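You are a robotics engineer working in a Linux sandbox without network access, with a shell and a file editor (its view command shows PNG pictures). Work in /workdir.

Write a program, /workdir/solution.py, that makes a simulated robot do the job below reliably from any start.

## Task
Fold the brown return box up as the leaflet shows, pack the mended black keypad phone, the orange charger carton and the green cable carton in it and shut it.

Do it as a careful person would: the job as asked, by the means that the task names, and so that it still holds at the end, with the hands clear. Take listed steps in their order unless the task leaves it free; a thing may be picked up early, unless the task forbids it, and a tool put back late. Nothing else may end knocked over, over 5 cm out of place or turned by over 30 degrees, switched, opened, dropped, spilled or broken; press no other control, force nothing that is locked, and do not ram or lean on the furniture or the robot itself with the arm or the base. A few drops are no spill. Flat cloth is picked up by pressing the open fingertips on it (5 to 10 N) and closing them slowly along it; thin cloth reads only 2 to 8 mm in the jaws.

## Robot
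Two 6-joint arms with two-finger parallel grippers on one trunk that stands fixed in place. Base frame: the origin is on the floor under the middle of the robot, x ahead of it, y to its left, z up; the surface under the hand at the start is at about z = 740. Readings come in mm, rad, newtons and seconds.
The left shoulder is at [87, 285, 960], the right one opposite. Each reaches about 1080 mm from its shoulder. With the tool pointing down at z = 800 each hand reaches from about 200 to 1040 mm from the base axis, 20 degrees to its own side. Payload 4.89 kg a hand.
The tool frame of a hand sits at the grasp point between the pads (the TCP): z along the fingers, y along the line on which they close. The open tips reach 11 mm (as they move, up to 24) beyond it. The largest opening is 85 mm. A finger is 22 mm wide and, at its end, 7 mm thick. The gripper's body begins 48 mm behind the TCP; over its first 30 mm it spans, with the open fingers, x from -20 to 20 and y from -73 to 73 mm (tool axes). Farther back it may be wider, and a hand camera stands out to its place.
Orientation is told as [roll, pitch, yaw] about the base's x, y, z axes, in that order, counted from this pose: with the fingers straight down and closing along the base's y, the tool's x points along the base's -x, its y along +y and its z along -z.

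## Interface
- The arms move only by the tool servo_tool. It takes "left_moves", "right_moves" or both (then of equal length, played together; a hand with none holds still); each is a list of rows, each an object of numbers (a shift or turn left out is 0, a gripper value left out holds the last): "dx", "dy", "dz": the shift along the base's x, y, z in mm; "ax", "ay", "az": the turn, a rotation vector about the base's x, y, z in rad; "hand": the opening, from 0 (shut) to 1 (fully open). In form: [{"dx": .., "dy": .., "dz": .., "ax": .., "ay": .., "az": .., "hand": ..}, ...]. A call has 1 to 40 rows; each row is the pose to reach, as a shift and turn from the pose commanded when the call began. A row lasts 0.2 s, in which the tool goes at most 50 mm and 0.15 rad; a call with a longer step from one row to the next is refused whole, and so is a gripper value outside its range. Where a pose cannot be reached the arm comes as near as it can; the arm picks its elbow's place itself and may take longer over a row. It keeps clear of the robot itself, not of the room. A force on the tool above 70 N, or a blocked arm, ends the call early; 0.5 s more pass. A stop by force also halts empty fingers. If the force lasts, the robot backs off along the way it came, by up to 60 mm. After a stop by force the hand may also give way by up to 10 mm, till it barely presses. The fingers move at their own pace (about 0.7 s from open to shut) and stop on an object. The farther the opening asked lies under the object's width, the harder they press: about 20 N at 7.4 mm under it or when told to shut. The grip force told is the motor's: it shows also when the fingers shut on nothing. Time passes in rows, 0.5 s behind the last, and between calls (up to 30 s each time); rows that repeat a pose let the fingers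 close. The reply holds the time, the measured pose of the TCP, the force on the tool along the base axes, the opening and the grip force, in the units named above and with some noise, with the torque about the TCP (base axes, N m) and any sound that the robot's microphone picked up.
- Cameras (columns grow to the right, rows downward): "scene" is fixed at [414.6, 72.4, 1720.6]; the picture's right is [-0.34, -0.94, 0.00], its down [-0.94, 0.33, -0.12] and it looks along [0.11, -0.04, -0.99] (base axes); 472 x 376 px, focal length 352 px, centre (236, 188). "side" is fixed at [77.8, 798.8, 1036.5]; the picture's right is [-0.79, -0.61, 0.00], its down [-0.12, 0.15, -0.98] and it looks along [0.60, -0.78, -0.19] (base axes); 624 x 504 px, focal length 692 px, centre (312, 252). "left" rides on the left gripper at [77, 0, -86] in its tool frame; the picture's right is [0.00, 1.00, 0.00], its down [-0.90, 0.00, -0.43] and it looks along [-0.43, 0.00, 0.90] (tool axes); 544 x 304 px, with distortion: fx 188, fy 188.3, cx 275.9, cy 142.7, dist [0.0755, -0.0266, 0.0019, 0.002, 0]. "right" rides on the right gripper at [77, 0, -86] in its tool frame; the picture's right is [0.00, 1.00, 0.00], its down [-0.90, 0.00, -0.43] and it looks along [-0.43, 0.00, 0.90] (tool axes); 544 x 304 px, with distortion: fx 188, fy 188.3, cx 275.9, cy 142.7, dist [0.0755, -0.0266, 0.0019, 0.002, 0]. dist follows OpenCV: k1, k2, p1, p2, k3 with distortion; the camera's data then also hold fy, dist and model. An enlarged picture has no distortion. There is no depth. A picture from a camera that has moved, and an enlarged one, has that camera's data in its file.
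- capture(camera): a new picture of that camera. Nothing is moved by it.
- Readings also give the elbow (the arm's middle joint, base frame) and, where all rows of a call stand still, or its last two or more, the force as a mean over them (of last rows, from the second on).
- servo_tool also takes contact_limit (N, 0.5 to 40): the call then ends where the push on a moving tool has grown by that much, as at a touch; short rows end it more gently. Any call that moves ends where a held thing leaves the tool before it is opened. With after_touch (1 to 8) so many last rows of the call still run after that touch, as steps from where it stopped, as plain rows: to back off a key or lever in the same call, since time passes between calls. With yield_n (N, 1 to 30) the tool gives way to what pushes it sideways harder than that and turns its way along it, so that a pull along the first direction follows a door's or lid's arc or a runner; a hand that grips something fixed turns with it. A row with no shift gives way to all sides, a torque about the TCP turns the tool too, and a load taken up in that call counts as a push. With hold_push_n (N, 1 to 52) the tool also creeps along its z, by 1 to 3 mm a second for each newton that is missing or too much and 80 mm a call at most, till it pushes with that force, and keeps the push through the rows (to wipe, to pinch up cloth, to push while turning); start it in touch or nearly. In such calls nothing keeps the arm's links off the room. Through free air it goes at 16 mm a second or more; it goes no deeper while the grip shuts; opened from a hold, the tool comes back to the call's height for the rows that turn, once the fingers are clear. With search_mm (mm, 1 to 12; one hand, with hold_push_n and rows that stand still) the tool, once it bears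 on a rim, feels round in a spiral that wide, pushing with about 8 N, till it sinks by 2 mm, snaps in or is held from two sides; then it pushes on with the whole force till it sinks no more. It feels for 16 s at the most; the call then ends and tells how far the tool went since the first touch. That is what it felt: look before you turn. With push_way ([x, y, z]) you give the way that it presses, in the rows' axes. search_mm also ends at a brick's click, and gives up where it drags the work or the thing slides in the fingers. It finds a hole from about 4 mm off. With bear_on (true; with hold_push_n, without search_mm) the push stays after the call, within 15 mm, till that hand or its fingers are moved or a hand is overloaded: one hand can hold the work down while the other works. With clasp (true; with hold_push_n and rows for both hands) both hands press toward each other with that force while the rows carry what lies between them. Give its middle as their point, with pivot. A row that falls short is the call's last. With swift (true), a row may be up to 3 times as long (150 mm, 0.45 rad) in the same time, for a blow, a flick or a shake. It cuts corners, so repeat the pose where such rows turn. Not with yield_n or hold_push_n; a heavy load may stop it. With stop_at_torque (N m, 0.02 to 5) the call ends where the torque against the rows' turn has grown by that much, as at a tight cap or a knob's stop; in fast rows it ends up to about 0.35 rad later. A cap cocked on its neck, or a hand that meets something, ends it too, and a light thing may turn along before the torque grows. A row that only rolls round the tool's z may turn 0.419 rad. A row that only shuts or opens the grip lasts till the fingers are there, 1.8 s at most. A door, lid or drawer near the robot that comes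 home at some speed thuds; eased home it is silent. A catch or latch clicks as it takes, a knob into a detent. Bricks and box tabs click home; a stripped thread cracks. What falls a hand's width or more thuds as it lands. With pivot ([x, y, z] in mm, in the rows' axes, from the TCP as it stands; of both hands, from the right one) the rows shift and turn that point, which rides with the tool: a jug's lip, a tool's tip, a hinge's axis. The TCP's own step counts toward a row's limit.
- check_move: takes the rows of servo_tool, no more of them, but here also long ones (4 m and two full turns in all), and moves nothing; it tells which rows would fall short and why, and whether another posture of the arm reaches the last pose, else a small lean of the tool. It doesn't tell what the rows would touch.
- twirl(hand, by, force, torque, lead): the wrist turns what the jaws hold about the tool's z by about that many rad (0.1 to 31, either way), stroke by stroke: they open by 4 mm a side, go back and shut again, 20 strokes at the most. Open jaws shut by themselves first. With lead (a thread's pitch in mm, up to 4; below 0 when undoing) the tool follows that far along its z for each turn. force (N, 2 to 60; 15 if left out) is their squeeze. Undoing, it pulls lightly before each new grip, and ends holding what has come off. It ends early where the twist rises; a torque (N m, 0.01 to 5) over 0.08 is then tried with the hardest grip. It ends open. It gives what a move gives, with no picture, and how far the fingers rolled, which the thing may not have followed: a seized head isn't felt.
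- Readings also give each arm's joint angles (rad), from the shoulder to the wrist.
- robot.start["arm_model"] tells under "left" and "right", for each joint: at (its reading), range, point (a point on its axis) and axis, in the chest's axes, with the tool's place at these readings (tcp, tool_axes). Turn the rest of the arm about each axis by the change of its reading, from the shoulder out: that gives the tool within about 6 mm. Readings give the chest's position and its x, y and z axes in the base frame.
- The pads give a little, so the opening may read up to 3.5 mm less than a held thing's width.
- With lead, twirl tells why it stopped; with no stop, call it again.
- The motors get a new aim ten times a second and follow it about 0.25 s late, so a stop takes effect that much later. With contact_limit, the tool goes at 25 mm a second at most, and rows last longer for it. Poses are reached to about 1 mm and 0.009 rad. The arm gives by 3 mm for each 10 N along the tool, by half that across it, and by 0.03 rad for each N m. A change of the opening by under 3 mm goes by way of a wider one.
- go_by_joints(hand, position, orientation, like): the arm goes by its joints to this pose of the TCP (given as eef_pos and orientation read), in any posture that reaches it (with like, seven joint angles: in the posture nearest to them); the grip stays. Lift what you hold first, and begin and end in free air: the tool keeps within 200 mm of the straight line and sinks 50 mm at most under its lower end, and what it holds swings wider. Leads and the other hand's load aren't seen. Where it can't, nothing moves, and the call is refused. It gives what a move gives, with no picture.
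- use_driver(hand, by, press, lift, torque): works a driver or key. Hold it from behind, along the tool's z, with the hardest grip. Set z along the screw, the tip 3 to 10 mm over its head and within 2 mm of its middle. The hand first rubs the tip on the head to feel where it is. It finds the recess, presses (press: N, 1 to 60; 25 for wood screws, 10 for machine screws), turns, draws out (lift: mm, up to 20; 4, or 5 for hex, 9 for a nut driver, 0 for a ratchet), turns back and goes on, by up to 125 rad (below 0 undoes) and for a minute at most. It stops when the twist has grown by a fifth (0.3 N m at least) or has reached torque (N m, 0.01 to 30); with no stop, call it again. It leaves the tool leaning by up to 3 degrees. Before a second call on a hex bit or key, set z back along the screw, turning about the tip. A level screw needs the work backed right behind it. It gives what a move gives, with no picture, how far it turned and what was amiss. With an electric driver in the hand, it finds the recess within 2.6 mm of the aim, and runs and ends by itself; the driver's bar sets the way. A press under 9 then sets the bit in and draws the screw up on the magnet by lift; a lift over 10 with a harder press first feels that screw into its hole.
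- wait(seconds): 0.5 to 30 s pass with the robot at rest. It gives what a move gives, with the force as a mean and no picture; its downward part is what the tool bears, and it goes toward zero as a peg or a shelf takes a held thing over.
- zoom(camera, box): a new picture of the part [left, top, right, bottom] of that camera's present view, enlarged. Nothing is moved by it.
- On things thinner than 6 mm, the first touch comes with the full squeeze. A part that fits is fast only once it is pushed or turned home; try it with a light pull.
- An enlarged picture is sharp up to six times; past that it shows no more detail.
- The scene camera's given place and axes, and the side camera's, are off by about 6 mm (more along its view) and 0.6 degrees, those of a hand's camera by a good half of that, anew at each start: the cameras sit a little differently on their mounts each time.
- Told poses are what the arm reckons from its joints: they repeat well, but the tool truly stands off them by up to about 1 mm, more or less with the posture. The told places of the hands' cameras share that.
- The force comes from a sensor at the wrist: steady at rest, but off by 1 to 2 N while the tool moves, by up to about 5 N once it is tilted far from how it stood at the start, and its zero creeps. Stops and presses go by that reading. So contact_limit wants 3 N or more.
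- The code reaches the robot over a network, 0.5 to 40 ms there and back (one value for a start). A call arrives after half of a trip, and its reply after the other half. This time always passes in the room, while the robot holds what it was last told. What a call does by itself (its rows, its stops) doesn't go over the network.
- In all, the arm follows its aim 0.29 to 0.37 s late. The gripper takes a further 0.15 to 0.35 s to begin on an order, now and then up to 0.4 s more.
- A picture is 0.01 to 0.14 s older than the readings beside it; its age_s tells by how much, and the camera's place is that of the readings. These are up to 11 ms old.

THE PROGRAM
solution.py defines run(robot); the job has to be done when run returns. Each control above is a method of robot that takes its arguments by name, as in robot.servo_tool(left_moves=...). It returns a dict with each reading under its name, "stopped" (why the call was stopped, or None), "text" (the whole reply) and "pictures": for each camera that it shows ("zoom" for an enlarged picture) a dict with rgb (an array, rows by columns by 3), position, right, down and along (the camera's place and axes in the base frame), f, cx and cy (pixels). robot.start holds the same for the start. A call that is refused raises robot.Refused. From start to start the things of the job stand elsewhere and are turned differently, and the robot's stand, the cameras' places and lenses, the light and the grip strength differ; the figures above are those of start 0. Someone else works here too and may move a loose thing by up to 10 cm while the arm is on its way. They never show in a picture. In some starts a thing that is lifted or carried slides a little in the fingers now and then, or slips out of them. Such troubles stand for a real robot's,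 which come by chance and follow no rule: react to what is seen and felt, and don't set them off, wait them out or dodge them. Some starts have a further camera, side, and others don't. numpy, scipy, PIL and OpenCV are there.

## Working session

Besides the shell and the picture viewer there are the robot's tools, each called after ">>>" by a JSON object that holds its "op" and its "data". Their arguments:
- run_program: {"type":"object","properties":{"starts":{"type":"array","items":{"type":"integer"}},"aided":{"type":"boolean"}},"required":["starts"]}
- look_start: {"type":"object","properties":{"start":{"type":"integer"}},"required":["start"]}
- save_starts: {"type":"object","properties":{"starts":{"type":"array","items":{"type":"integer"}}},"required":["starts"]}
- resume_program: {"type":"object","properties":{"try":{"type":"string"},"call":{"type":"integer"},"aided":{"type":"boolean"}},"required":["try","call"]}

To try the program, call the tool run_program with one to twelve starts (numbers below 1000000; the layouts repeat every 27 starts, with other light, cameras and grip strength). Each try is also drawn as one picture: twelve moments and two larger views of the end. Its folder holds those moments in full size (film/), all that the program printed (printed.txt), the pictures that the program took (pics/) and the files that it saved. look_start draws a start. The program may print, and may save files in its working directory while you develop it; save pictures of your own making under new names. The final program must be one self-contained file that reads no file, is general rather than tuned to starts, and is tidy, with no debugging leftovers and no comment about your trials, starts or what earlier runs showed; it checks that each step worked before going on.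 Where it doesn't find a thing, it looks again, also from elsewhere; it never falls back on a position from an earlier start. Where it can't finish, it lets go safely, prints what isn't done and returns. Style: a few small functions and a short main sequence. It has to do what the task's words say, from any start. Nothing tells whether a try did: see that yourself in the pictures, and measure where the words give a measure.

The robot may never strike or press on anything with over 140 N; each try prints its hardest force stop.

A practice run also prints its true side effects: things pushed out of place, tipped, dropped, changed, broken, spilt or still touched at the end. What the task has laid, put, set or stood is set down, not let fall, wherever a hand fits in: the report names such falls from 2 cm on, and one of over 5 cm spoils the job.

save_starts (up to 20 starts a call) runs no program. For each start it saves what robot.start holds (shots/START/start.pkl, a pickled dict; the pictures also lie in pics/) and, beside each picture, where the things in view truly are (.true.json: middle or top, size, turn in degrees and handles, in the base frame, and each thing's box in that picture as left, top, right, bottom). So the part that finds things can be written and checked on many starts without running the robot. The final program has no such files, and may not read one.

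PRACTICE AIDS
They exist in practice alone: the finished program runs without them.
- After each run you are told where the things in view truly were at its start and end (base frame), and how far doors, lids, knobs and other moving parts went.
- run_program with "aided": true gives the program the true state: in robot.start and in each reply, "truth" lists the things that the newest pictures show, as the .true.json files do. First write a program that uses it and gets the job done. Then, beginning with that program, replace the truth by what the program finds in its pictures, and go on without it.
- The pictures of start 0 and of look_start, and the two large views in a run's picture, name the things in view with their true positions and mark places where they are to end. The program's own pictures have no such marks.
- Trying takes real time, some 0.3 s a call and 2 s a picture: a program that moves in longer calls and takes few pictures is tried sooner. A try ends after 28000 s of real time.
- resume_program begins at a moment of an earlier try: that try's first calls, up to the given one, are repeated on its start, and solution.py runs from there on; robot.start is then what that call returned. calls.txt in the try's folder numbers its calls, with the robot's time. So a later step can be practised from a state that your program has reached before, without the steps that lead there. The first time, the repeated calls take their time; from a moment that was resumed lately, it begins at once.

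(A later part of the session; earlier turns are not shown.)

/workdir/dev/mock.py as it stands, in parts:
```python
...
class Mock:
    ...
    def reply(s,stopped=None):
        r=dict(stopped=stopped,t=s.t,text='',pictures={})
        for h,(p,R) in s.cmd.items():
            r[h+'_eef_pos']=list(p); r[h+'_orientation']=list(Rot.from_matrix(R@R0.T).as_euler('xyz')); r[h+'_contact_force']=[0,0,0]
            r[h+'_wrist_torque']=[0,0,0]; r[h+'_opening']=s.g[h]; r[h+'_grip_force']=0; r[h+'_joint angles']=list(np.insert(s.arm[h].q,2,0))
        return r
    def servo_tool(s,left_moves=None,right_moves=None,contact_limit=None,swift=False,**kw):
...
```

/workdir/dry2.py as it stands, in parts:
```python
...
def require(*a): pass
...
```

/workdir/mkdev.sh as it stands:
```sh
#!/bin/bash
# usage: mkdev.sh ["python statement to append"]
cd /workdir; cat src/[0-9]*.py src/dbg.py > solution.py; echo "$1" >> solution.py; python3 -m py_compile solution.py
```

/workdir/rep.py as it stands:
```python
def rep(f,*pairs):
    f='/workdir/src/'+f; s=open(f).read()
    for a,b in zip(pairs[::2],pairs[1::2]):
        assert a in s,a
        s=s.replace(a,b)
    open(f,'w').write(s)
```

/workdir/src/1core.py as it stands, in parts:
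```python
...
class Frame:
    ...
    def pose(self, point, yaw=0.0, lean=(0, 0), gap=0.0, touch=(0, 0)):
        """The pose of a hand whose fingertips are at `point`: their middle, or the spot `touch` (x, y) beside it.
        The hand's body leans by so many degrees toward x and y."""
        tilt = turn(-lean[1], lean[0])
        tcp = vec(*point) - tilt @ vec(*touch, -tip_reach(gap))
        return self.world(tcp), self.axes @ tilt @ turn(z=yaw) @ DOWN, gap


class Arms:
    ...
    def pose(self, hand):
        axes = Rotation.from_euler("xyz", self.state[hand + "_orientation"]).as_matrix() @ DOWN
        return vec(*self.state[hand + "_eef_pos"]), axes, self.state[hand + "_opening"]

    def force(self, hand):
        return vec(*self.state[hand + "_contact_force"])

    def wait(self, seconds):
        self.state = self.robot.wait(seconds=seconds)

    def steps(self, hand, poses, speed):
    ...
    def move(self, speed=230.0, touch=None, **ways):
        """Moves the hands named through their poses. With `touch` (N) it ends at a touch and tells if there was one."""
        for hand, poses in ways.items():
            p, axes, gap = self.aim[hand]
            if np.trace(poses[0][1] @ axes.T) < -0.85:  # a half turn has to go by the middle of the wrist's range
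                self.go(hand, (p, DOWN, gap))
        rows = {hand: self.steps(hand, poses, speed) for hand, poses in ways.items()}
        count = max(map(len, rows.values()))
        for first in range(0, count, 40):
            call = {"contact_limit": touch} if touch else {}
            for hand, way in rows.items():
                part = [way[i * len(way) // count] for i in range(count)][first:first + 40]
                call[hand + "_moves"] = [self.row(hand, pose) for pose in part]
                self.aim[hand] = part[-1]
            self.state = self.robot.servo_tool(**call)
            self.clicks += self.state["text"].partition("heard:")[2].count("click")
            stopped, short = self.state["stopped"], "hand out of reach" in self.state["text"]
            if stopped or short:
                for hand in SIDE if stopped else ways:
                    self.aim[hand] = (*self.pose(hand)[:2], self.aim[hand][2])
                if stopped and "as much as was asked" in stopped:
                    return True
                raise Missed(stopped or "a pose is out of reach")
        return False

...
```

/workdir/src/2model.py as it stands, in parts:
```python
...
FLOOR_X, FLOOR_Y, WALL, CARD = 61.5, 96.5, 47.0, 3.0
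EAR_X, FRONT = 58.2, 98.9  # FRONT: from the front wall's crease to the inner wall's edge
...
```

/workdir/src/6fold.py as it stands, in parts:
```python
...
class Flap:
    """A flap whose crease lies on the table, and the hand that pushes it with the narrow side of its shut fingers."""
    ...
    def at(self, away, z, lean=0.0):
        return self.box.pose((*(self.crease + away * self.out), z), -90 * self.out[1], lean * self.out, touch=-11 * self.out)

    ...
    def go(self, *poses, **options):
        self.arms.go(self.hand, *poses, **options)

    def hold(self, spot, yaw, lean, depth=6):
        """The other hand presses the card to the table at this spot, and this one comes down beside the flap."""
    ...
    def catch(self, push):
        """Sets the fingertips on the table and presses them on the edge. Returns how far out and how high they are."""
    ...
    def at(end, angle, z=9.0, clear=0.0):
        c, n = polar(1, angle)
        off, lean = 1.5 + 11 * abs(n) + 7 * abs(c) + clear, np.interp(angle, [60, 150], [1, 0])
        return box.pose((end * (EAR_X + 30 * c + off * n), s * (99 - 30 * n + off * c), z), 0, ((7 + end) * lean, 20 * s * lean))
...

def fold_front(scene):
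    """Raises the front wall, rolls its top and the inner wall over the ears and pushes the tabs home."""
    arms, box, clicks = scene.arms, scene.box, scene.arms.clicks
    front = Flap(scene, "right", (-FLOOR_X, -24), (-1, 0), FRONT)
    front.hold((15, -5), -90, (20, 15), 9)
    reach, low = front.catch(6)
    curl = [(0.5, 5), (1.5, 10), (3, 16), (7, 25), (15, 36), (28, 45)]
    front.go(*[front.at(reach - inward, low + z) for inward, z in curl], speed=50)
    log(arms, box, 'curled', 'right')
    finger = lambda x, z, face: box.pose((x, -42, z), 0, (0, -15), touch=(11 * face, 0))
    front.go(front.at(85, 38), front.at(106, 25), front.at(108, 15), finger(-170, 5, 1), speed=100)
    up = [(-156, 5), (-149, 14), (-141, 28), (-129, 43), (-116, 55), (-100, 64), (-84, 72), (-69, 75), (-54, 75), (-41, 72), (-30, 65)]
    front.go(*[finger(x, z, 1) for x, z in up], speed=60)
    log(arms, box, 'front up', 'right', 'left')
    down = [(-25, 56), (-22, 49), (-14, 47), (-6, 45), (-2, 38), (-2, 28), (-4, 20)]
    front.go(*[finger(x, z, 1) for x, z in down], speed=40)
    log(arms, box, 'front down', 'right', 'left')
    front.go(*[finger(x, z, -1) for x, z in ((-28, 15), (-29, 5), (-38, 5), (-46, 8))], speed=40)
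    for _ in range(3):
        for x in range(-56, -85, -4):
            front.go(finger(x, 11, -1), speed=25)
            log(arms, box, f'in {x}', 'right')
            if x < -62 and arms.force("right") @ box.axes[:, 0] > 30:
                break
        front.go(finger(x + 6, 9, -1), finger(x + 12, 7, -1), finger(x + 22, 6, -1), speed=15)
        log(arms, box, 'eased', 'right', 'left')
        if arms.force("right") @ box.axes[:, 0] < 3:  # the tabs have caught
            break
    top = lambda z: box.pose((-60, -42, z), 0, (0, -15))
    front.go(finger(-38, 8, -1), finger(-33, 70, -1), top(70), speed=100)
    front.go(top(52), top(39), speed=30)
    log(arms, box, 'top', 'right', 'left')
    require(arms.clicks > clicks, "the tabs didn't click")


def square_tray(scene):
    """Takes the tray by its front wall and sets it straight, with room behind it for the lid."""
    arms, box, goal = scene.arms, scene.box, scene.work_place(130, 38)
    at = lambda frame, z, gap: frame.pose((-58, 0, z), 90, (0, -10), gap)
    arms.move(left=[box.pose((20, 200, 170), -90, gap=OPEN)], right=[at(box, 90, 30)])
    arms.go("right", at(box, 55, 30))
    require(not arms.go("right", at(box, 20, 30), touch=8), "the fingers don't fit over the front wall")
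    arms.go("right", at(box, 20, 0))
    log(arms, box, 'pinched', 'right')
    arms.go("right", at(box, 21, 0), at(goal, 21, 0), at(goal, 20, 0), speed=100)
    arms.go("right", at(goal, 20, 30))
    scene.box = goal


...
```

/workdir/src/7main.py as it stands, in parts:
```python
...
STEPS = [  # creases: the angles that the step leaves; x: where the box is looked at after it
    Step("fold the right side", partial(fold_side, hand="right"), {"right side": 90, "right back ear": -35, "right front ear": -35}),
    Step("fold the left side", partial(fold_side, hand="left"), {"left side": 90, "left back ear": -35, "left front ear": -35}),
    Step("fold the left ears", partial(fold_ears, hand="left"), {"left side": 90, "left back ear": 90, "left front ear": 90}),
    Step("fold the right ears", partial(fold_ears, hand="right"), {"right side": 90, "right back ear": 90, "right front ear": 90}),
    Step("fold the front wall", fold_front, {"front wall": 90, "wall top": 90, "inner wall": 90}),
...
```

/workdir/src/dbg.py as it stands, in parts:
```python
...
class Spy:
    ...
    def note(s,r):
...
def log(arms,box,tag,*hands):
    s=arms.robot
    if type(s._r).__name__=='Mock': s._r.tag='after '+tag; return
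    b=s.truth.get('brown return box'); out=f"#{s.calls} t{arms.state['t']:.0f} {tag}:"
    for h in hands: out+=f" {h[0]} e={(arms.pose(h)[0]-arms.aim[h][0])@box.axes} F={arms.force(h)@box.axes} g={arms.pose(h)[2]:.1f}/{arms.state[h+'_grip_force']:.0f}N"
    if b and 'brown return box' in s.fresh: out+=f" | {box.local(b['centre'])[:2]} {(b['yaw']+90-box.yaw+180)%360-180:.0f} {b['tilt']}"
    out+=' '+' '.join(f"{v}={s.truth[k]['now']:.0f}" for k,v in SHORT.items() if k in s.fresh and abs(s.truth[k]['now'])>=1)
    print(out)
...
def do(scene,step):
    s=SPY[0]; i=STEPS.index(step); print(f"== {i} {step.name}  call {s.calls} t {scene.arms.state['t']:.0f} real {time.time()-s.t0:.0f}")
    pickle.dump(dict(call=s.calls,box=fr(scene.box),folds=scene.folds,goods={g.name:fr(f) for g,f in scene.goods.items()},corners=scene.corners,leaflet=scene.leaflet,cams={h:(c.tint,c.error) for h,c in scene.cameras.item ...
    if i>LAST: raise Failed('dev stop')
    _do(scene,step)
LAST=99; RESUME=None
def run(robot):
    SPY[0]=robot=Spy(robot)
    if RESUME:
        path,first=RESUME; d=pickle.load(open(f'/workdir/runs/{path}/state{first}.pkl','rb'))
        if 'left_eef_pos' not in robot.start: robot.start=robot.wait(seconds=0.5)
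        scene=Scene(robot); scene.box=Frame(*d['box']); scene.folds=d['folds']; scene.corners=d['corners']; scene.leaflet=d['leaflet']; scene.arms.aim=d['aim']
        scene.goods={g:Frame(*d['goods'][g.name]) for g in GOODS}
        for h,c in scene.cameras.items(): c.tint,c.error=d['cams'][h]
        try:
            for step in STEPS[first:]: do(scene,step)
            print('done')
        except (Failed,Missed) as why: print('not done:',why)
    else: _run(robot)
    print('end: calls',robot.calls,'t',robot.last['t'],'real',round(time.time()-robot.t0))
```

```bash
cd /workdir; cat src/2model.py
```

```text
# ---------------------------------------------------------------- the box and the goods
# The box's frame lies under the middle of its floor; x runs toward the lid, y to the left.

FLOOR_X, FLOOR_Y, WALL, CARD = 61.5, 96.5, 47.0, 3.0
EAR_X, FRONT = 58.2, 98.9  # FRONT: from the front wall's crease to the inner wall's edge
LID, LIP, WING_Y = 113.0, 38.5, 92.0  # LIP: the width of the lid's flap and wings
FLAP_X = FLOOR_X + WALL + LID
MIDDLE = vec(48, 0, 0)  # of the flat blank


def strip(x0, x1, y0, y1=None):
    """The outline of a panel that lies evenly about the x axis."""
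    return [(x0, y0), (x1, y1 or y0), (x1, -(y1 or y0)), (x0, -y0)]


PANELS = {  # name: the panel it hangs on, a point of the crease, the crease's axis, the outline
    "floor": (None, (0, 0), (0, 0), strip(-FLOOR_X, FLOOR_X, FLOOR_Y)),
    "front wall": ("floor", (-FLOOR_X, 0), (0, 1), strip(-FLOOR_X, -108.6, 98.7)),
    "wall top": ("front wall", (-108.6, 0), (0, 1), strip(-108.6, -115.6, 94)),
    "inner wall": ("wall top", (-115.6, 0), (0, 1), strip(-115.6, -160.4, 91)),
    "back wall": ("floor", (FLOOR_X, 0), (0, -1), strip(FLOOR_X, 108.5, FLOOR_Y)),
    "lid": ("back wall", (108.5, 0), (0, -1), strip(108.5, FLAP_X, 92.8)),
    "flap": ("lid", (FLAP_X, 0), (0, -1), strip(FLAP_X, 259.7, 87, 74.5)),
}
LEFT_PANELS = {
    "side": ("floor", (0, FLOOR_Y), (1, 0), [(-58.5, 96.5), (58.5, 96.5), (58.5, 143.7), (-58.5, 143.7)]),
    "back ear": ("{} side", (EAR_X, 0), (0, -1), [(58, 100), (112.7, 100), (112.7, 131), (93, 141.8), (58, 141.8)]),
    "front ear": ("{} side", (-EAR_X, 0), (0, 1), [(-58, 100), (-117.7, 100), (-117.7, 131), (-97.5, 141.8), (-58, 141.8)]),
    "wing": ("lid", (0, WING_Y), (1, 0), [(215, 92), (199, 130.7), (157, 130.7), (131, 116), (120, 105), (115, 92)]),
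    "tab": ("inner wall", (0, 0), (0, 0), [(-160, 37), (-163.5, 37), (-163.5, 70), (-160, 70)]),
}
PANELS.update({f"{hand} {name}": (parent.format(hand), vec(1, s) * crease, vec(s, 1) * axis, vec(1, s) * outline)
               for hand, s in SIDE.items() for name, (parent, crease, axis, outline) in LEFT_PANELS.items()})

# twist: the hand's yaw against the long side; grip: where the fingertips take it (ahead of its middle, and how high);
# spot: its place and yaw in the box, where the fingers have room beside it
Good = namedtuple("Good", "name colour length width height twist grip spot")
GOODS = [Good("phone", "black", 104, 45, 16, 0, (-8, 3), (25, 30, 90)),
         Good("charger carton", "orange", 68, 44, 24, 0, (-13, 11), (1, -50, 0)),
         Good("cable carton", "green", 70, 38, 18, -90, (0, 6), (-23, 25, 90))]


def prism(outline, height):
    return np.array([(x, y, z) for z in (0, height) for x, y in outline], float)


def body(good):
    return prism(strip(-good.length / 2, good.length / 2, good.width / 2), good.height)


def panels(box, folds):
    """The corners of each panel, with the creases at these angles."""
    placed, solids = {None: (box.axes, box.origin)}, []
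    for name, (parent, crease, axis, outline) in PANELS.items():
        (axes, shift), hinge = placed[parent], vec(*crease, CARD / 2)
        bend = turn(*vec(*axis) * folds.get(name, 0))
        placed[name] = axes, shift = axes @ bend, axes @ (hinge - bend @ hinge) + shift
        solids.append(prism(outline, CARD) @ axes.T + shift)
    return solids


def blank_at(middle, yaw):
    """The frame of the blank that has its middle here."""
    return Frame(*(middle - turn(z=yaw) @ MIDDLE)[:2], yaw)
```

```bash
cd /workdir && cat > /tmp/e.py <<'EOF'
from rep import rep
import re
s=open('src/6fold.py').read()
a=s.index('def fold_front(scene):'); b=s.index('def square_tray(scene):')
new='''def fold_front(scene):
    """Raises the front wall and rolls its top and the inner wall over the ears. Then the tabs are pushed home."""
    arms, box = scene.arms, scene.box
    front = Flap(scene, "right", (-FLOOR_X, -24), (-1, 0), FRONT)
    finger = lambda x, z, face=1: box.pose((x, -42, z), 0, (0, -15), touch=(11 * face, 0))
    front.hold((15, -5), -90, (20, 15), 9)
    if scene.folds.get("front wall", 0) < 80:
        reach, low = front.catch(6)
        curl = [(0.5, 5), (1.5, 10), (3, 16), (7, 25), (15, 36), (28, 45)]
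        front.go(*[front.at(reach - inward, low + z) for inward, z in curl], speed=50)
        log(arms, box, 'curled', 'right')
        front.go(front.at(85, 38), front.at(106, 25), front.at(108, 15), finger(-170, 5), speed=100)
        up = [(-156, 5), (-149, 14), (-141, 28), (-129, 43), (-116, 55), (-100, 64), (-84, 72), (-69, 75), (-54, 75), (-41, 72), (-30, 65)]
        front.go(*[finger(x, z) for x, z in up], speed=60)
        log(arms, box, 'front up', 'right', 'left')
        down = [(-25, 56), (-22, 49), (-14, 47), (-6, 45), (-2, 38), (-2, 28), (-4, 20)]
        front.go(*[finger(x, z) for x, z in down], speed=40)
        log(arms, box, 'front down', 'right', 'left')
    else:
        front.go(finger(-170, 85), finger(-6, 85))
    front.go(finger(-6, 15), finger(-7, 5), finger(-16, 5), finger(-24, 8), speed=40)
    push_tabs(arms, box)


def push_tabs(arms, box):
    """Pushes the inner wall's foot with the right fingertips till its tabs stand over their slots, and presses it down."""
    foot = lambda x, z: box.pose((x, -42, z), 0, (7, -15), touch=(-11, 0))
    top = lambda x, z: box.pose((x, -42, z), 0, (0, -15))
    for x in range(-56, -85, -4):
        arms.go("right", foot(x, 11), speed=25)
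        log(arms, box, f'in {x}', 'right')
        if x < -62 and arms.force("right") @ box.axes[:, 0] > 28:
            break
    face = x + (arms.pose("right")[0] - arms.aim["right"][0]) @ box.axes[:, 0]  # the box gives way a little
    arms.go("right", foot(x + 6, 9), foot(x + 12, 7), foot(face + 12, 6), speed=15)
    log(arms, box, f'eased face {face:.1f}', 'right', 'left')
    arms.go("right", foot(face + 20, 8), foot(face + 25, 70), top(face - 2, 70), speed=100)
    arms.go("right", top(face - 2, 52), top(face - 2, 39), speed=30)
    log(arms, box, 'top', 'right', 'left')
    require(arms.clicks, "the tabs didn't click")


'''
open('src/6fold.py','w').write(s[:a]+new+s[b:])
EOF
python3 /tmp/e.py; ./mkdev.sh "RESUME=('055_start2',4); LAST=4"
```

```text
(no output)
```

>>> {"op": "resume_program", "data": {"try": "055_start2", "call": 117, "aided": true}}

```text
start 2: the program ran to its end; ended at 234 s after 25 calls; force stops 0; side effects: none; picture: runs/056_start2/film.png
truly, at the start (base frame, mm): brown return box middle [371.0, 53.0, 741.0], turned -69.0 degrees; mended black keypad phone middle [296.0, -238.0, 748.0], turned 96.0 degrees; brown return box inside top [372.0, 54.0, 743.0], turned -69.0 degrees; orange charger carton middle [500.0, -204.0, 752.0], turned -134.0 degrees; green cable carton middle [547.0, -108.0, 749.0], turned 3.0 degrees; brown return box lid middle [525.0, 113.0, 741.0], turned to -0.0 degrees (shut 90.0, open 0.0); brown return box lid flap middle [595.0, 141.0, 741.0], turned to 0.0 degrees (shut 90.0, open 0.0); brown return box right lid wing middle [567.0, 13.0, 741.0], turned to 0.0 degrees (shut 90.0, open 0.0); brown return box back wall middle [450.0, 84.0, 741.0], turned to -0.0 degrees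 (shut 90.0, open 0.0); brown return box right back ear middle [493.0, -28.0, 741.0], turned to 0.0 degrees (shut 90.0, open 0.0); brown return box left lid wing middle [487.0, 216.0, 741.0], turned to 0.0 degrees (shut 90.0, open 0.0); brown return box left back ear middle [406.0, 196.0, 741.0], turned to 0.0 degrees (shut 90.0, open 0.0); brown return box right side middle [414.0, -59.0, 741.0], turned to 0.0 degrees (shut 90.0, open 0.0); green bench cloth middle [574.0, -476.0, 765.0], its own corners [[494.0, -461.0, 755.0], [492.0, -536.0, 745.0], [538.0, -518.0, 767.0], [599.0, -366.0, 741.0]], 22% lying open; box folding leaflet middle [849.0, 20.0, 873.0], turned -90.0 degrees; brown return box left side middle [327.0, 165.0, 741.0], turned to 0.0 degrees (shut 90.0, open 0.0)
truly, at the end (base frame, mm): brown return box middle [436.0, 86.0, 742.0], turned -93.0 degrees; mended black keypad phone middle [296.0, -238.0, 748.0], turned 96.0 degrees; brown return box inside top [438.0, 86.0, 743.0], turned -93.0 degrees; orange charger carton middle [500.0, -204.0, 752.0], turned -134.0 degrees; green cable carton middle [551.0, -145.0, 749.0], turned 44.0 degrees; brown return box right side middle [431.0, -10.0, 765.0], turned to 90.4 degrees (shut 90.0, open 0.0); brown return box left side middle [441.0, 182.0, 765.0], turned to 90.4 degrees (shut 90.0, open 0.0); brown return box right back ear middle [493.0, 13.0, 765.0], turned to 85.3 degrees (shut 90.0, open 0.0); brown return box left front ear middle [382.0, 156.0, 765.0], turned to 89.6 degrees (shut 90.0, open 0.0); brown return box left back ear middle [500.0, 153.0, 765.0], turned to 85.9 degrees (shut 90.0, open 0.0); brown return box right front ear middle [374.0, 22.0, 765.0], turned to 89.6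 degrees (shut 90.0, open 0.0); brown return box wall top middle [378.0, 89.0, 789.0], turned to 89.4 degrees (shut 90.0, open 0.0); brown return box inner wall middle [382.0, 89.0, 765.0], turned to 89.7 degrees (shut 90.0, open 0.0); brown return box front wall middle [375.0, 90.0, 765.0], turned to 89.4 degrees (shut 90.0, open 0.0); brown return box back wall middle [521.0, 82.0, 742.0], turned to 0.1 degrees (shut 90.0, open 0.0); brown return box right lid wing middle [598.0, -32.0, 742.0], turned to 0.1 degrees (shut 90.0, open 0.0)
truly, parts that move: brown return box lid turns from 90 (shut) to 0 (open) degrees: -0 at the start, -0.2 to 0.3 on the way, -0.1 at the end; brown return box lid flap turns from 90 (shut) to 0 (open) degrees: 0 at the start, 0 to 0 on the way, 0 at the end; brown return box right lid wing turns from 90 (shut) to 0 (open) degrees: 0 at the start, 0 to 0.1 on the way, 0.1 at the end; brown return box back wall turns from 90 (shut) to 0 (open) degrees: -0 at the start, -0 to 0.2 on the way, 0.1 at the end; brown return box right back ear turns from 90 (shut) to 0 (open) degrees: 0 at the start, -73.2 to 169.1 on the way, 85.3 at the end; brown return box left lid wing turns from 90 (shut) to 0 (open) degrees: 0 at the start, 0 to 0 on the way, -0 at the end; brown return box left back ear turns from 90 (shut) to 0 (open) degrees: 0 at the start, -72.7 to 170.4 on the way, 85.9 at the end; brown return box right side turns from 90 (shut) to 0 (open) degrees: 0 at the start, 0 to 159.2 on the way, 90.4 at the end
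```

```bash
cd /workdir && cat > step.sh <<'EOF'
#!/bin/bash
# usage: step.sh RUN i [grep -v pattern]
sed -n "/== $2 /,/== $(($2+1)) /p" runs/$1/log.txt | sed 's/LS=[0-9]* //; s/RS=[0-9]* //; s/[LR]BE=[-0-9]* //g; s/g=[0-9.]*\/[0-9]*N//g; s/  */ /g' | grep -v "${3:-XXXX}" | cut -c1-200
EOF
chmod +x step.sh; ./step.sh 056_start2 4 'hold\|edge\|curled\|front up'
```

```text
== 4 fold the front wall call 0 t 189 real 0
#11 t212 front down: r e=[0.5 0.8 2.8] F=[ 2. -0.3 5.3] l e=[ 2.5 -0.4 14.5] F=[-2.5 -1.7 37.8] | [ 1.8 -0.4] 0 0 LFE=92 RFE=92 FW=91 WT=98 IW=35
#13 t216 in -56: r e=[6. 0.8 2.2] F=[18.4 1.1 -0.6] | [-3.2 -0.4] -2 0 LFE=90 RFE=90 FW=89 WT=81 IW=86
#14 t216 in -60: r e=[6.6 0.7 2.5] F=[19.8 2.7 -0.8] | [-3.2 -0.4] -2 0 LFE=90 RFE=90 FW=89 WT=74 IW=97
#15 t217 in -64: r e=[7.1 0.6 2.5] F=[20.5 3. 0.3] | [-3.2 -0.4] -2 0 LFE=90 RFE=90 FW=90 WT=70 IW=106
#16 t218 in -68: r e=[8.1 0.5 2.3] F=[21.7 2.6 -2.2] | [-3.2 -0.4] -2 0 LFE=90 RFE=90 FW=90 WT=71 IW=109
#17 t219 in -72: r e=[10. 1.4 2.3] F=[29.1 3.6 -3.7] | [-5.2 -0.4] -3 0 LFE=90 RFE=90 FW=90 WT=71 IW=109
#18 t223 eased face -62.0: r e=[-0.5 0.3 -0.1] F=[-0.2 -0.1 1.5] l e=[-2.2 -1.2 14.4] F=[-14. -3.7 40.8] | [-4.2 -0.4] -3 0 LFE=90 RFE=90 FW=90 WT=79 IW=100
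 SOUND heard: click, click
#20 t227 top: r e=[ 1.3 0.9 10.7] F=[-1.1 -4. 26.6] l e=[-1.3 -1. 14.3] F=[-11.9 -3.6 39.5] | [-3.2 -0.4] -3 0 LFE=90 RFE=90 FW=90 WT=89 IW=90
 fit 0.97 [437. 86.2] -2.9 err [1. 0.3] 0.1 tilt 0 FW=90(89) IW=90(90) WT=90(89)
== 5 set the tray straight call 25 t 234 real 88
```

```bash
cd /workdir && python3 - <<'EOF'
from rep import rep
rep('dbg.py', "LAST=99; RESUME=None", "LAST=99; RESUME=None; PRE=lambda scene: None",
 "            for step in STEPS[first:]: do(scene,step)", "            PRE(scene)\n            for step in STEPS[first:]: do(scene,step)")
rep('1core.py', '''    def wait(self, seconds):
        self.state = self.robot.wait(seconds=seconds)
''','''    def note(self, reply):
        self.state = reply
        self.clicks += reply["text"].partition("heard:")[2].count("click")

    def wait(self, seconds):
        self.note(self.robot.wait(seconds=seconds))
''', '''            self.state = self.robot.servo_tool(**call)
            self.clicks += self.state["text"].partition("heard:")[2].count("click")
''','''            self.note(self.robot.servo_tool(**call))
''')
EOF
./mkdev.sh "RESUME=('055_start2',4); LAST=4
def PRE(scene):
    scene.arms.aim={h:(*scene.arms.pose(h)[:2],0) for h in SIDE}; scene.arms.let_go(); scene.look(STEPS[4].creases,0)"; cat src/4scene.py src/5goods.py
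```

```text
# ---------------------------------------------------------------- what is known of the room
# A station is where the left hand takes a picture: x, y, z, yaw and lean. The right hand mirrors it.

WIDE = [(0, 240, 380, -90, -8), (0, 110, 380, -90, 0)]
CLOSE = [(0, 100, 170, -90, 0), (-20, 125, 200, 0, 0), (-30, 150, 200, 60, 0)]


class Scene:
    """Looks at the table, and keeps what was last seen of it, of the box and its creases, and of the goods."""

    def __init__(self, robot):
        self.arms, self.cameras = Arms(robot), {hand: Camera() for hand in SIDE}
        self.box, self.folds, self.goods, self.views = None, {}, {}, []
        self.corners, self.leaflet = None, None

    def pictures(self, *hands):
        self.arms.wait(0.5)
        shots = {hand: self.arms.robot.capture(camera=hand)["pictures"][hand] for hand in hands}
        return [View(shot, self.cameras[hand], self.arms.pose(hand)[2]) for hand, shot in shots.items()]

    def visit(self, spot, stations):
        """The views from these stations over a spot of the table."""
        views, frame = [], Frame(*spot[:2])
        self.arms.rise()
        for x, y, z, yaw, lean in stations:
            self.arms.both(lambda s: [frame.pose((x, y * s, z), yaw * s, (0, lean * s), OPEN)])
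            views += self.pictures(*SIDE)
        return views

    def survey(self):
        """Finds the flat blank, learns the cameras' errors from it and maps the table."""
        for x in (530, 450, 580):
            wide = self.visit((x, 30), WIDE)
            self.box = search_box(wide, {}, range(-180, 180, 4))
            close = self.visit(self.box.world(MIDDLE), CLOSE)
            found = calibrate(close, self.cameras.values(), self.box) and fit_box(close, self.box, {})
            if found:
                self.box = found[0]
                self.map_table(wide)
                return self.find_goods(GOODS, wide)
        raise Failed("the flat box isn't to be seen")

    def map_table(self, views):
        """Finds the table's edges, where long rows and columns of it end, and the part that the leaflet hides."""
        (table, bare), blank = chart(views, "table", "bare"), footprint(panels(self.box, {}))
        x, y = MAP[(bare | blank).sum(1) > 100, 0, 0], MAP[0, (bare | blank).sum(0) > 100, 1]
        require(len(x) and len(y), "the table isn't to be seen")
        self.corners = vec(x[0], y[0]), vec(MAP[bare.sum(1) > 20, 0, 0][-1], y[-1])
        hidden = cells_between(*self.corners) & ~solid(table) & ~grown(blank, 3)
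        self.leaflet = footprint([MAP[hidden & grown(largest(grown(hidden, -9)), 13)]])

    def area(self):
        """Where goods may lie; they can reach over onto the table to the right."""
        return cells_between(self.corners[0] - (-6, 70), self.corners[1] - 6) & ~grown(self.leaflet, 2)

    def find_goods(self, goods, views=None):
        for x in (self.corners[0][0] + 250, 450, 580):
            views = views or self.visit((max(x, 450), 30), WIDE)
            found = {good: find_good(views, good, self.area(), self.box) for good in goods}
            self.goods.update(found)
            goods, views = [good for good in goods if not found[good]], None
            if not goods:
                return
        raise Failed(f"the {goods[0].name} isn't to be seen")

    def look(self, creases=(), x=MIDDLE[0]):
        """Finds the box anew and measures the creases named; `creases` tells the angles that are expected."""
        for station in CLOSE + WIDE:
            self.views = self.visit(self.box.world((x, 0, 0)), [station])
            found = find_box(self.views, self.box, self.folds, dict(creases))
            if found:
                self.box, self.folds = found
                return
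        raise Failed("the box isn't to be seen")

    def off_leaflet(self, box):
        """The frame, brought toward the robot till the blank and the fingers at its sides clear the leaflet."""
        near = grown(self.leaflet, 4)
        while (footprint(carried(box)) & near).any():
            box = Frame(box.origin[0] - CELL, box.origin[1], box.yaw)
        return box

    def work_place(self, before=195, behind=0):
        """Where the box is folded: within easy reach, with so much table before its middle and room behind its flap."""
        front, y = self.corners[0][0], min(self.corners[1][1] - 185, 220)
        x = np.clip(430, front + before, front + 230)
        return Frame(self.off_leaflet(Frame(x + behind, y)).origin[0] - behind, y)


def carried(box):
    """The flat blank with the fingers that carry it."""
    return panels(box, {}) + [box.world(prism(strip(20, 56, 172), 0))]


# ---------------------------------------------------------------- moving the goods, with the right hand

def span(good):
    return good.length if good.twist else good.width


def gripping(good, place, up, gap):
    """The pose of the hand that holds the good so far above this place."""
    ahead, low = good.grip
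    hand = Frame(*place.origin[:2], place.yaw + good.twist, place.origin[2])
    return *hand.pose((ahead, 0, low + up), gap=span(good))[:2], min(gap, OPEN)


def hover(scene, good):
    """Goes over the good, and follows it till a picture shows it right under the hand. Returns its place."""
    for _ in range(5):
        place = scene.goods[good]
        place = Frame(*place.origin[:2], wrapped(place.yaw + good.twist, 180) - good.twist)
        scene.arms.move(left=[scene.work_place().pose((0, 260, 200), -90, gap=OPEN)], right=[gripping(good, place, 85, OPEN)])
        nearby = cells_between(place.origin[:2] - 170, place.origin[:2] + 170)
        found = scene.goods[good] = find_good(scene.pictures("right"), good, scene.area() & nearby, scene.box)
        if not found:
            scene.find_goods([good])
        elif found.near(place, 20, 20, 180):
            return Frame(*found.origin[:2], place.yaw + wrapped(found.yaw - place.yaw, 180), found.origin[2])
    raise Missed(f"the {good.name} isn't where it was seen")


def set_down(arms, good, way):
    """Carries the good through the places, each at its height, and lowers it. Tells whether it came all the way down."""
    at = lambda place, up: gripping(good, place, up, span(good) - 9)
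    arms.go("right", at(*way[0]), speed=120)
    arms.go("right", *[at(*point) for point in way[1:]], at(*way[-1]), speed=200)
    arms.go("right", at(way[-1][0], -2), touch=4)
    log(arms, way[-1][0], 'set down', 'right')
    return arms.pose("right")[0][2] < at(way[-1][0], 8)[0][2]


def move_good(scene, good, *way):
    """Picks the good up and sets it down at the end of the way, or puts it back if there is no room."""
    arms, place = scene.arms, hover(scene, good)
    wide = span(good) + 16
    arms.go("right", gripping(good, place, 32, wide))
    require(not arms.go("right", gripping(good, place, 0, wide), touch=6), f"the fingers have no room at the {good.name}")
    arms.go("right", gripping(good, place, 0, span(good) - 9))
    log(arms, place, 'gripped', 'right')
    held = abs(arms.pose("right")[2] - span(good)) < 5
    way = [(place, 85 if scene.folds and scene.box.local(place.origin)[1] > -170 else 32), *way]  # over the lid, or beside it
    arrived = held and set_down(arms, good, way)
    if held and not arrived:
        set_down(arms, good, way[::-1])
    arms.go("right", arms.shifted("right", 0, span(good) + 6 if arrived else min(wide, OPEN)))
    require(arrived, f"the {good.name} found no room" if held else f"the {good.name} wasn't gripped")
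    scene.goods[good] = way[-1][0]


def park(scene, good, zone):
    """Sets the good on the nearest free spot outside the zone."""
    others = footprint([place.world(body(other)) for other, place in scene.goods.items() if other != good])
    taken = ~cells_between(scene.corners[0] + (25, -10), scene.corners[1]) | grown(scene.leaflet, 8) | grown(others, 4)
    distance = np.linalg.norm(MAP - scene.goods[good].origin, axis=2) / 1000
    goal = search(1 - distance - 100 * (taken | grown(zone, 3)), -20.0 * taken,
                  lambda frame: [frame.world(body(good))], vec(-45, 0, 45) - good.twist)
    move_good(scene, good, (goal, 32))
    scene.arms.rise()


def pack(scene, good):
    x, y, yaw = good.spot
    at = lambda y: Frame(*scene.box.world((x, y, 0))[:2], scene.box.yaw + yaw, TABLE + CARD)
    move_good(scene, good, (at(-175), 56), (at(y), 56))


def in_box(scene, good):
    """Whether the last look showed the good's colour on the box's floor."""
    inside = footprint([scene.box.world(prism(strip(-FLOOR_X + 10, FLOOR_X - 6, FLOOR_Y - 3), 0))])
    seen = np.sum(chart(scene.views, good.colour, height=good.height + CARD)[0] & inside) * CELL ** 2
    log_seen(good, seen / (good.length * good.width))
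    return seen > 0.1 * good.length * good.width


# ---------------------------------------------------------------- laying the blank out

def way_to(scene, goal):
    """Frames from the blank's place to the goal in small steps, turning about its middle."""
    start, end, yaw = scene.box.world(MIDDLE), goal.world(MIDDLE), wrapped(scene.box.yaw)
    count = int(max(np.linalg.norm(end - start) / 25, abs(yaw) / 6)) + 2
    return [scene.off_leaflet(blank_at(start + t * (end - start), yaw * (1 - t))) for t in np.linspace(0, 1, count)]


def carry_blank(scene, way, flip):
    """Takes the flat blank between both hands by the edges of its sides, and moves it along the way."""
    arms, box = scene.arms, scene.box

    def at(frame, s, clear, z):
        point = (38, flip * s * (FLOOR_Y + WALL + clear), z)
        lean = np.clip((335 - frame.world(point)[0]) / 5, 0, 10) * frame.axes[0, :2]  # keeps a near arm off the trunk
        return frame.pose(point, 90 - 90 * flip, lean, touch=(0, -7 * flip * s))

    def aside(frame, s):
        return vec(at(frame, s, 0, 0)[0][0], frame.world(MIDDLE)[1] + 140 * s, TABLE + 160), DOWN, 0
    arms.both(lambda s: [aside(box, s)])
    arms.both(lambda s: [at(box, s, 10, 80)])
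    arms.both(lambda s: [at(box, s, 10, 6)])
    arms.both(lambda s: [at(box, s, 10, -0.5)], speed=6)
    arms.both(lambda s: [at(box, s, -4.5, -0.5)], speed=25)
    log(arms, box, 'squeezed', 'left', 'right')
    require(flip * (arms.force("left") - arms.force("right")) @ box.axes[:, 1] > 3, "the blank isn't between the hands")
    arms.both(lambda s: [at(frame, s, -4.5, 3) for frame in [box, box, *way, way[-1], way[-1]]] + [at(way[-1], s, -4.5, 0.5)], speed=150)
    log(arms, way[-1], 'carried', 'left', 'right')
    arms.both(lambda s: [at(way[-1], s, clear, z) for clear, z in ((8, 1), (8, 1), (12, 30), (12, 100))])
    arms.both(lambda s: [aside(way[-1], s)])
    scene.box = way[-1]


def lay_out(scene):
    """Brings the blank to the work place with its front wall toward the robot, after moving goods out of its way."""
    goal = scene.work_place()
    for _ in range(10):
        way = way_to(scene, goal)
        zone = footprint([solid for frame in [scene.box, *way] for solid in carried(frame)])
        zone = grown(zone, 4) | footprint([goal.world(prism(strip(-190, 295, 178), 0))])
        blocking = [good for good in GOODS if (footprint([scene.goods[good].world(body(good))]) & zone).any()]
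        try:
            if blocking:
                park(scene, blocking[0], zone)
                continue
            if scene.box.near(goal, 12, 4):
                return
            if -110 < way[0].yaw < 85:
                carry_blank(scene, way, 1)
            else:  # too far for the wrists: the hands take it the other way round for a first part
                carry_blank(scene, [frame for frame in way if not -98 < frame.yaw < 73], -1)
        except Missed as why:
            print("trouble:", why)
            scene.arms.let_go()
        scene.look()
    raise Failed("the blank isn't laid out")
```

>>> {"op": "resume_program", "data": {"try": "055_start2", "call": 137, "aided": true}}

```text
start 2: the program ran to its end; ended at 288 s after 43 calls; force stops 1, the hardest at 78 N; side effects: none; picture: runs/057_start2/film.png
truly, at the start (base frame, mm): brown return box middle [371.0, 53.0, 741.0], turned -69.0 degrees; mended black keypad phone middle [296.0, -238.0, 748.0], turned 96.0 degrees; brown return box inside top [372.0, 54.0, 743.0], turned -69.0 degrees; orange charger carton middle [500.0, -204.0, 752.0], turned -134.0 degrees; green cable carton middle [547.0, -108.0, 749.0], turned 3.0 degrees; brown return box lid middle [525.0, 113.0, 741.0], turned to -0.0 degrees (shut 90.0, open 0.0); brown return box lid flap middle [595.0, 141.0, 741.0], turned to 0.0 degrees (shut 90.0, open 0.0); brown return box right lid wing middle [567.0, 13.0, 741.0], turned to 0.0 degrees (shut 90.0, open 0.0); brown return box back wall middle [450.0, 84.0, 741.0], turned to -0.0 degrees (shut 90.0, open 0.0); brown return box right back ear middle [493.0, -28.0, 741.0], turned to 0.0 degrees (shut 90.0, open 0.0); brown return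 box left lid wing middle [487.0, 216.0, 741.0], turned to 0.0 degrees (shut 90.0, open 0.0); brown return box left back ear middle [406.0, 196.0, 741.0], turned to 0.0 degrees (shut 90.0, open 0.0); brown return box right side middle [414.0, -59.0, 741.0], turned to 0.0 degrees (shut 90.0, open 0.0); green bench cloth middle [574.0, -476.0, 765.0], its own corners [[494.0, -461.0, 755.0], [492.0, -536.0, 745.0], [538.0, -518.0, 767.0], [599.0, -366.0, 741.0]], 22% lying open; box folding leaflet middle [849.0, 20.0, 873.0], turned -90.0 degrees; brown return box left side middle [327.0, 165.0, 741.0], turned to 0.0 degrees (shut 90.0, open 0.0)
truly, at the end (base frame, mm): brown return box middle [439.0, 86.0, 741.0], turned -93.0 degrees; mended black keypad phone middle [296.0, -238.0, 748.0], turned 96.0 degrees; brown return box inside top [440.0, 86.0, 743.0], turned -93.0 degrees; orange charger carton middle [500.0, -204.0, 752.0], turned -134.0 degrees; green cable carton middle [551.0, -145.0, 749.0], turned 44.0 degrees; brown return box left side middle [444.0, 183.0, 765.0], turned to 90.3 degrees (shut 90.0, open 0.0); brown return box right side middle [433.0, -10.0, 765.0], turned to 90.2 degrees (shut 90.0, open 0.0); brown return box left front ear middle [383.0, 157.0, 765.0], turned to 87.5 degrees (shut 90.0, open 0.0); brown return box right back ear middle [495.0, 13.0, 765.0], turned to 85.3 degrees (shut 90.0, open 0.0); brown return box left back ear middle [503.0, 153.0, 765.0], turned to 85.9 degrees (shut 90.0, open 0.0); brown return box right front ear middle [375.0, 23.0, 765.0], turned to 87.5 degrees (shut 90.0, open 0.0); brown return box inner wall middle [372.0, 90.0, 790.0], turned to 63.9 degrees (shut 90.0, open 0.0); brown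 return box wall top middle [349.0, 92.0, 782.0], turned to 52.6 degrees (shut 90.0, open 0.0); brown return box front wall middle [362.0, 91.0, 760.0], turned to 51.5 degrees (shut 90.0, open 0.0); brown return box back wall middle [524.0, 81.0, 742.0], turned to 0.1 degrees (shut 90.0, open 0.0); brown return box right lid wing middle [600.0, -33.0, 742.0], turned to 0.1 degrees (shut 90.0, open 0.0)
truly, parts that move: brown return box lid turns from 90 (shut) to 0 (open) degrees: -0 at the start, -0.1 to -0 on the way, -0.1 at the end; brown return box lid flap turns from 90 (shut) to 0 (open) degrees: 0 at the start, 0 to 0 on the way, 0 at the end; brown return box right lid wing turns from 90 (shut) to 0 (open) degrees: 0 at the start, 0 to 0.1 on the way, 0.1 at the end; brown return box back wall turns from 90 (shut) to 0 (open) degrees: -0 at the start, -0 to 0.2 on the way, 0.1 at the end; brown return box right back ear turns from 90 (shut) to 0 (open) degrees: 0 at the start, 0 to 85.4 on the way, 85.3 at the end; brown return box left lid wing turns from 90 (shut) to 0 (open) degrees: 0 at the start, 0 to 0 on the way, 0 at the end; brown return box left back ear turns from 90 (shut) to 0 (open) degrees: 0 at the start, 0 to 85.9 on the way, 85.9 at the end; brown return box right side turns from 90 (shut) to 0 (open) degrees: 0 at the start, 0 to 91.4 on the way, 90.2 at the end
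```

```bash
cd /workdir && cat runs/057_start2/log.txt | cut -c1-220; cat runs/057_start2/calls.txt | sed -n '135,150p' | cut -c1-200
```

```text
   fit 0.97 [437.   86.3] -3.3 err [1.  0.4] -0.3 tilt 0 FW=90(90) IW=90(108) WT=90(70)
== 4 fold the front wall  call 5 t 234 real 7
   STOP stopped in row 5 (left hand): the force on the tool passed its limit at 78 N (the readings are from after the stop); the commanded pose is now the measured one
trouble: stopped in row 5 (left hand): the force on the tool passed its limit at 78 N (the readings are from after the stop); the commanded pose is now the measured one
   fit 0.98 [438.9  86.5] -3.3 err [0.9 0.6] -0.3 tilt 0 FW=51(52) IW=60(64) WT=57(53)
#16 t253 hold: l e=[-0.3  0.1 14.2] F=[-9.9 -0.3 45.3] g=0.0/31N | [-0.9 -0.6] 0 0 LS=90 RS=90 LFE=88 RFE=88 LBE=86 RBE=85 FW=52 WT=53 IW=64
#20 t259 edge low=-0.4 reach=-2.4 push=1.1: r e=[-1.4  0.2  0.3] F=[-1.4  0.2  1.6] g=0.0/33N | [-0.9 -0.6] 0 0 LS=90 RS=90 LFE=88 RFE=88 LBE=86 RBE=85 FW=52 WT=53 IW=64
#21 t260 edge low=-0.4 reach=-4.4 push=-0.0: r e=[-0.6 -0.2  0.4] F=[-0.3 -0.4  0.1] g=0.0/33N | [-0.9 -0.6] 0 0 LS=90 RS=90 LFE=88 RFE=88 LBE=86 RBE=85 FW=52 WT=53 IW=64
#22 t260 edge low=-0.4 reach=-6.8 push=0.3: r e=[-0.4  0.7  0.9] F=[-0.6 -0.2  0.1] g=0.0/33N | [-0.9 -0.6] 0 0 LS=90 RS=90 LFE=88 RFE=88 LBE=86 RBE=85 FW=52 WT=53 IW=64
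#23 t262 edge low=-0.4 reach=-9.1 push=-0.2: r e=[-1.   0.3  0.8] F=[-0.1 -0.1 -0.1] g=0.0/33N | [-0.9 -0.6] 0 0 LS=90 RS=90 LFE=88 RFE=88 LBE=86 RBE=85 FW=52 WT=53 IW=64
trouble: the flap's edge wasn't felt
   fit 0.98 [439.3  86.4] -3.2 err [1.3 0.4] -0.2 tilt 0 FW=51(52) IW=60(64) WT=57(53)
#31 t274 hold: l e=[-0.4 -0.2 14.3] F=[-10.2  -0.1  44.9] g=0.0/31N | [-1.3 -0.4] 0 0 LS=90 RS=90 LFE=88 RFE=88 LBE=86 RBE=85 FW=52 WT=53 IW=64
#35 t280 edge low=-0.5 reach=-2.4 push=1.6: r e=[-0.8  0.2  0.3] F=[-1.6 -0.3  2.1] g=0.0/33N | [-0.3 -0.4] 0 0 LS=90 RS=90 LFE=88 RFE=88 LBE=86 RBE=85 FW=52 WT=53 IW=64
#36 t280 edge low=-0.5 reach=-4.2 push=0.6: r e=[-0.6 -0.1  0.7] F=[-0.6 -0.1  0. ] g=0.0/33N | [-0.3 -0.4] 0 0 LS=90 RS=90 LFE=88 RFE=88 LBE=86 RBE=85 FW=52 WT=53 IW=64
#37 t281 edge low=-0.5 reach=-6.3 push=1.4: r e=[-0.5  0.7  0.5] F=[-1.4 -1.1  1.5] g=0.0/33N | [-0.3 -0.4] 0 0 LS=90 RS=90 LFE=88 RFE=88 LBE=86 RBE=85 FW=52 WT=53 IW=64
#38 t282 edge low=-0.5 reach=-8.1 push=0.6: r e=[-0.7  0.1  0.7] F=[-0.6  0.1 -0.1] g=0.0/33N | [-0.3 -0.4] 0 0 LS=90 RS=90 LFE=88 RFE=88 LBE=86 RBE=85 FW=52 WT=53 IW=64
trouble: the flap's edge wasn't felt
   fit 0.97 [439.6  86.2] -3.2 err [0.6 0.2] -0.2 tilt 0 FW=51(52) IW=60(64) WT=57(53)
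not done: I couldn't fold the front wall
end: calls 43 t 287.7 real 89
135 223.0 s servo_tool
136 226.0 s servo_tool
137 227.9 s servo_tool
138 230.1 s servo_tool
139 233.2 s servo_tool
140 234.2 s wait
141 234.2 s capture
142 234.2 s capture
143 237.9 s servo_tool
144 239.4 s servo_tool
145 241.0 s servo_tool
146 242.3 s servo_tool
147 245.3 s servo_tool
148 246.3 s wait
149 246.3 s capture
150 246.3 s capture
```

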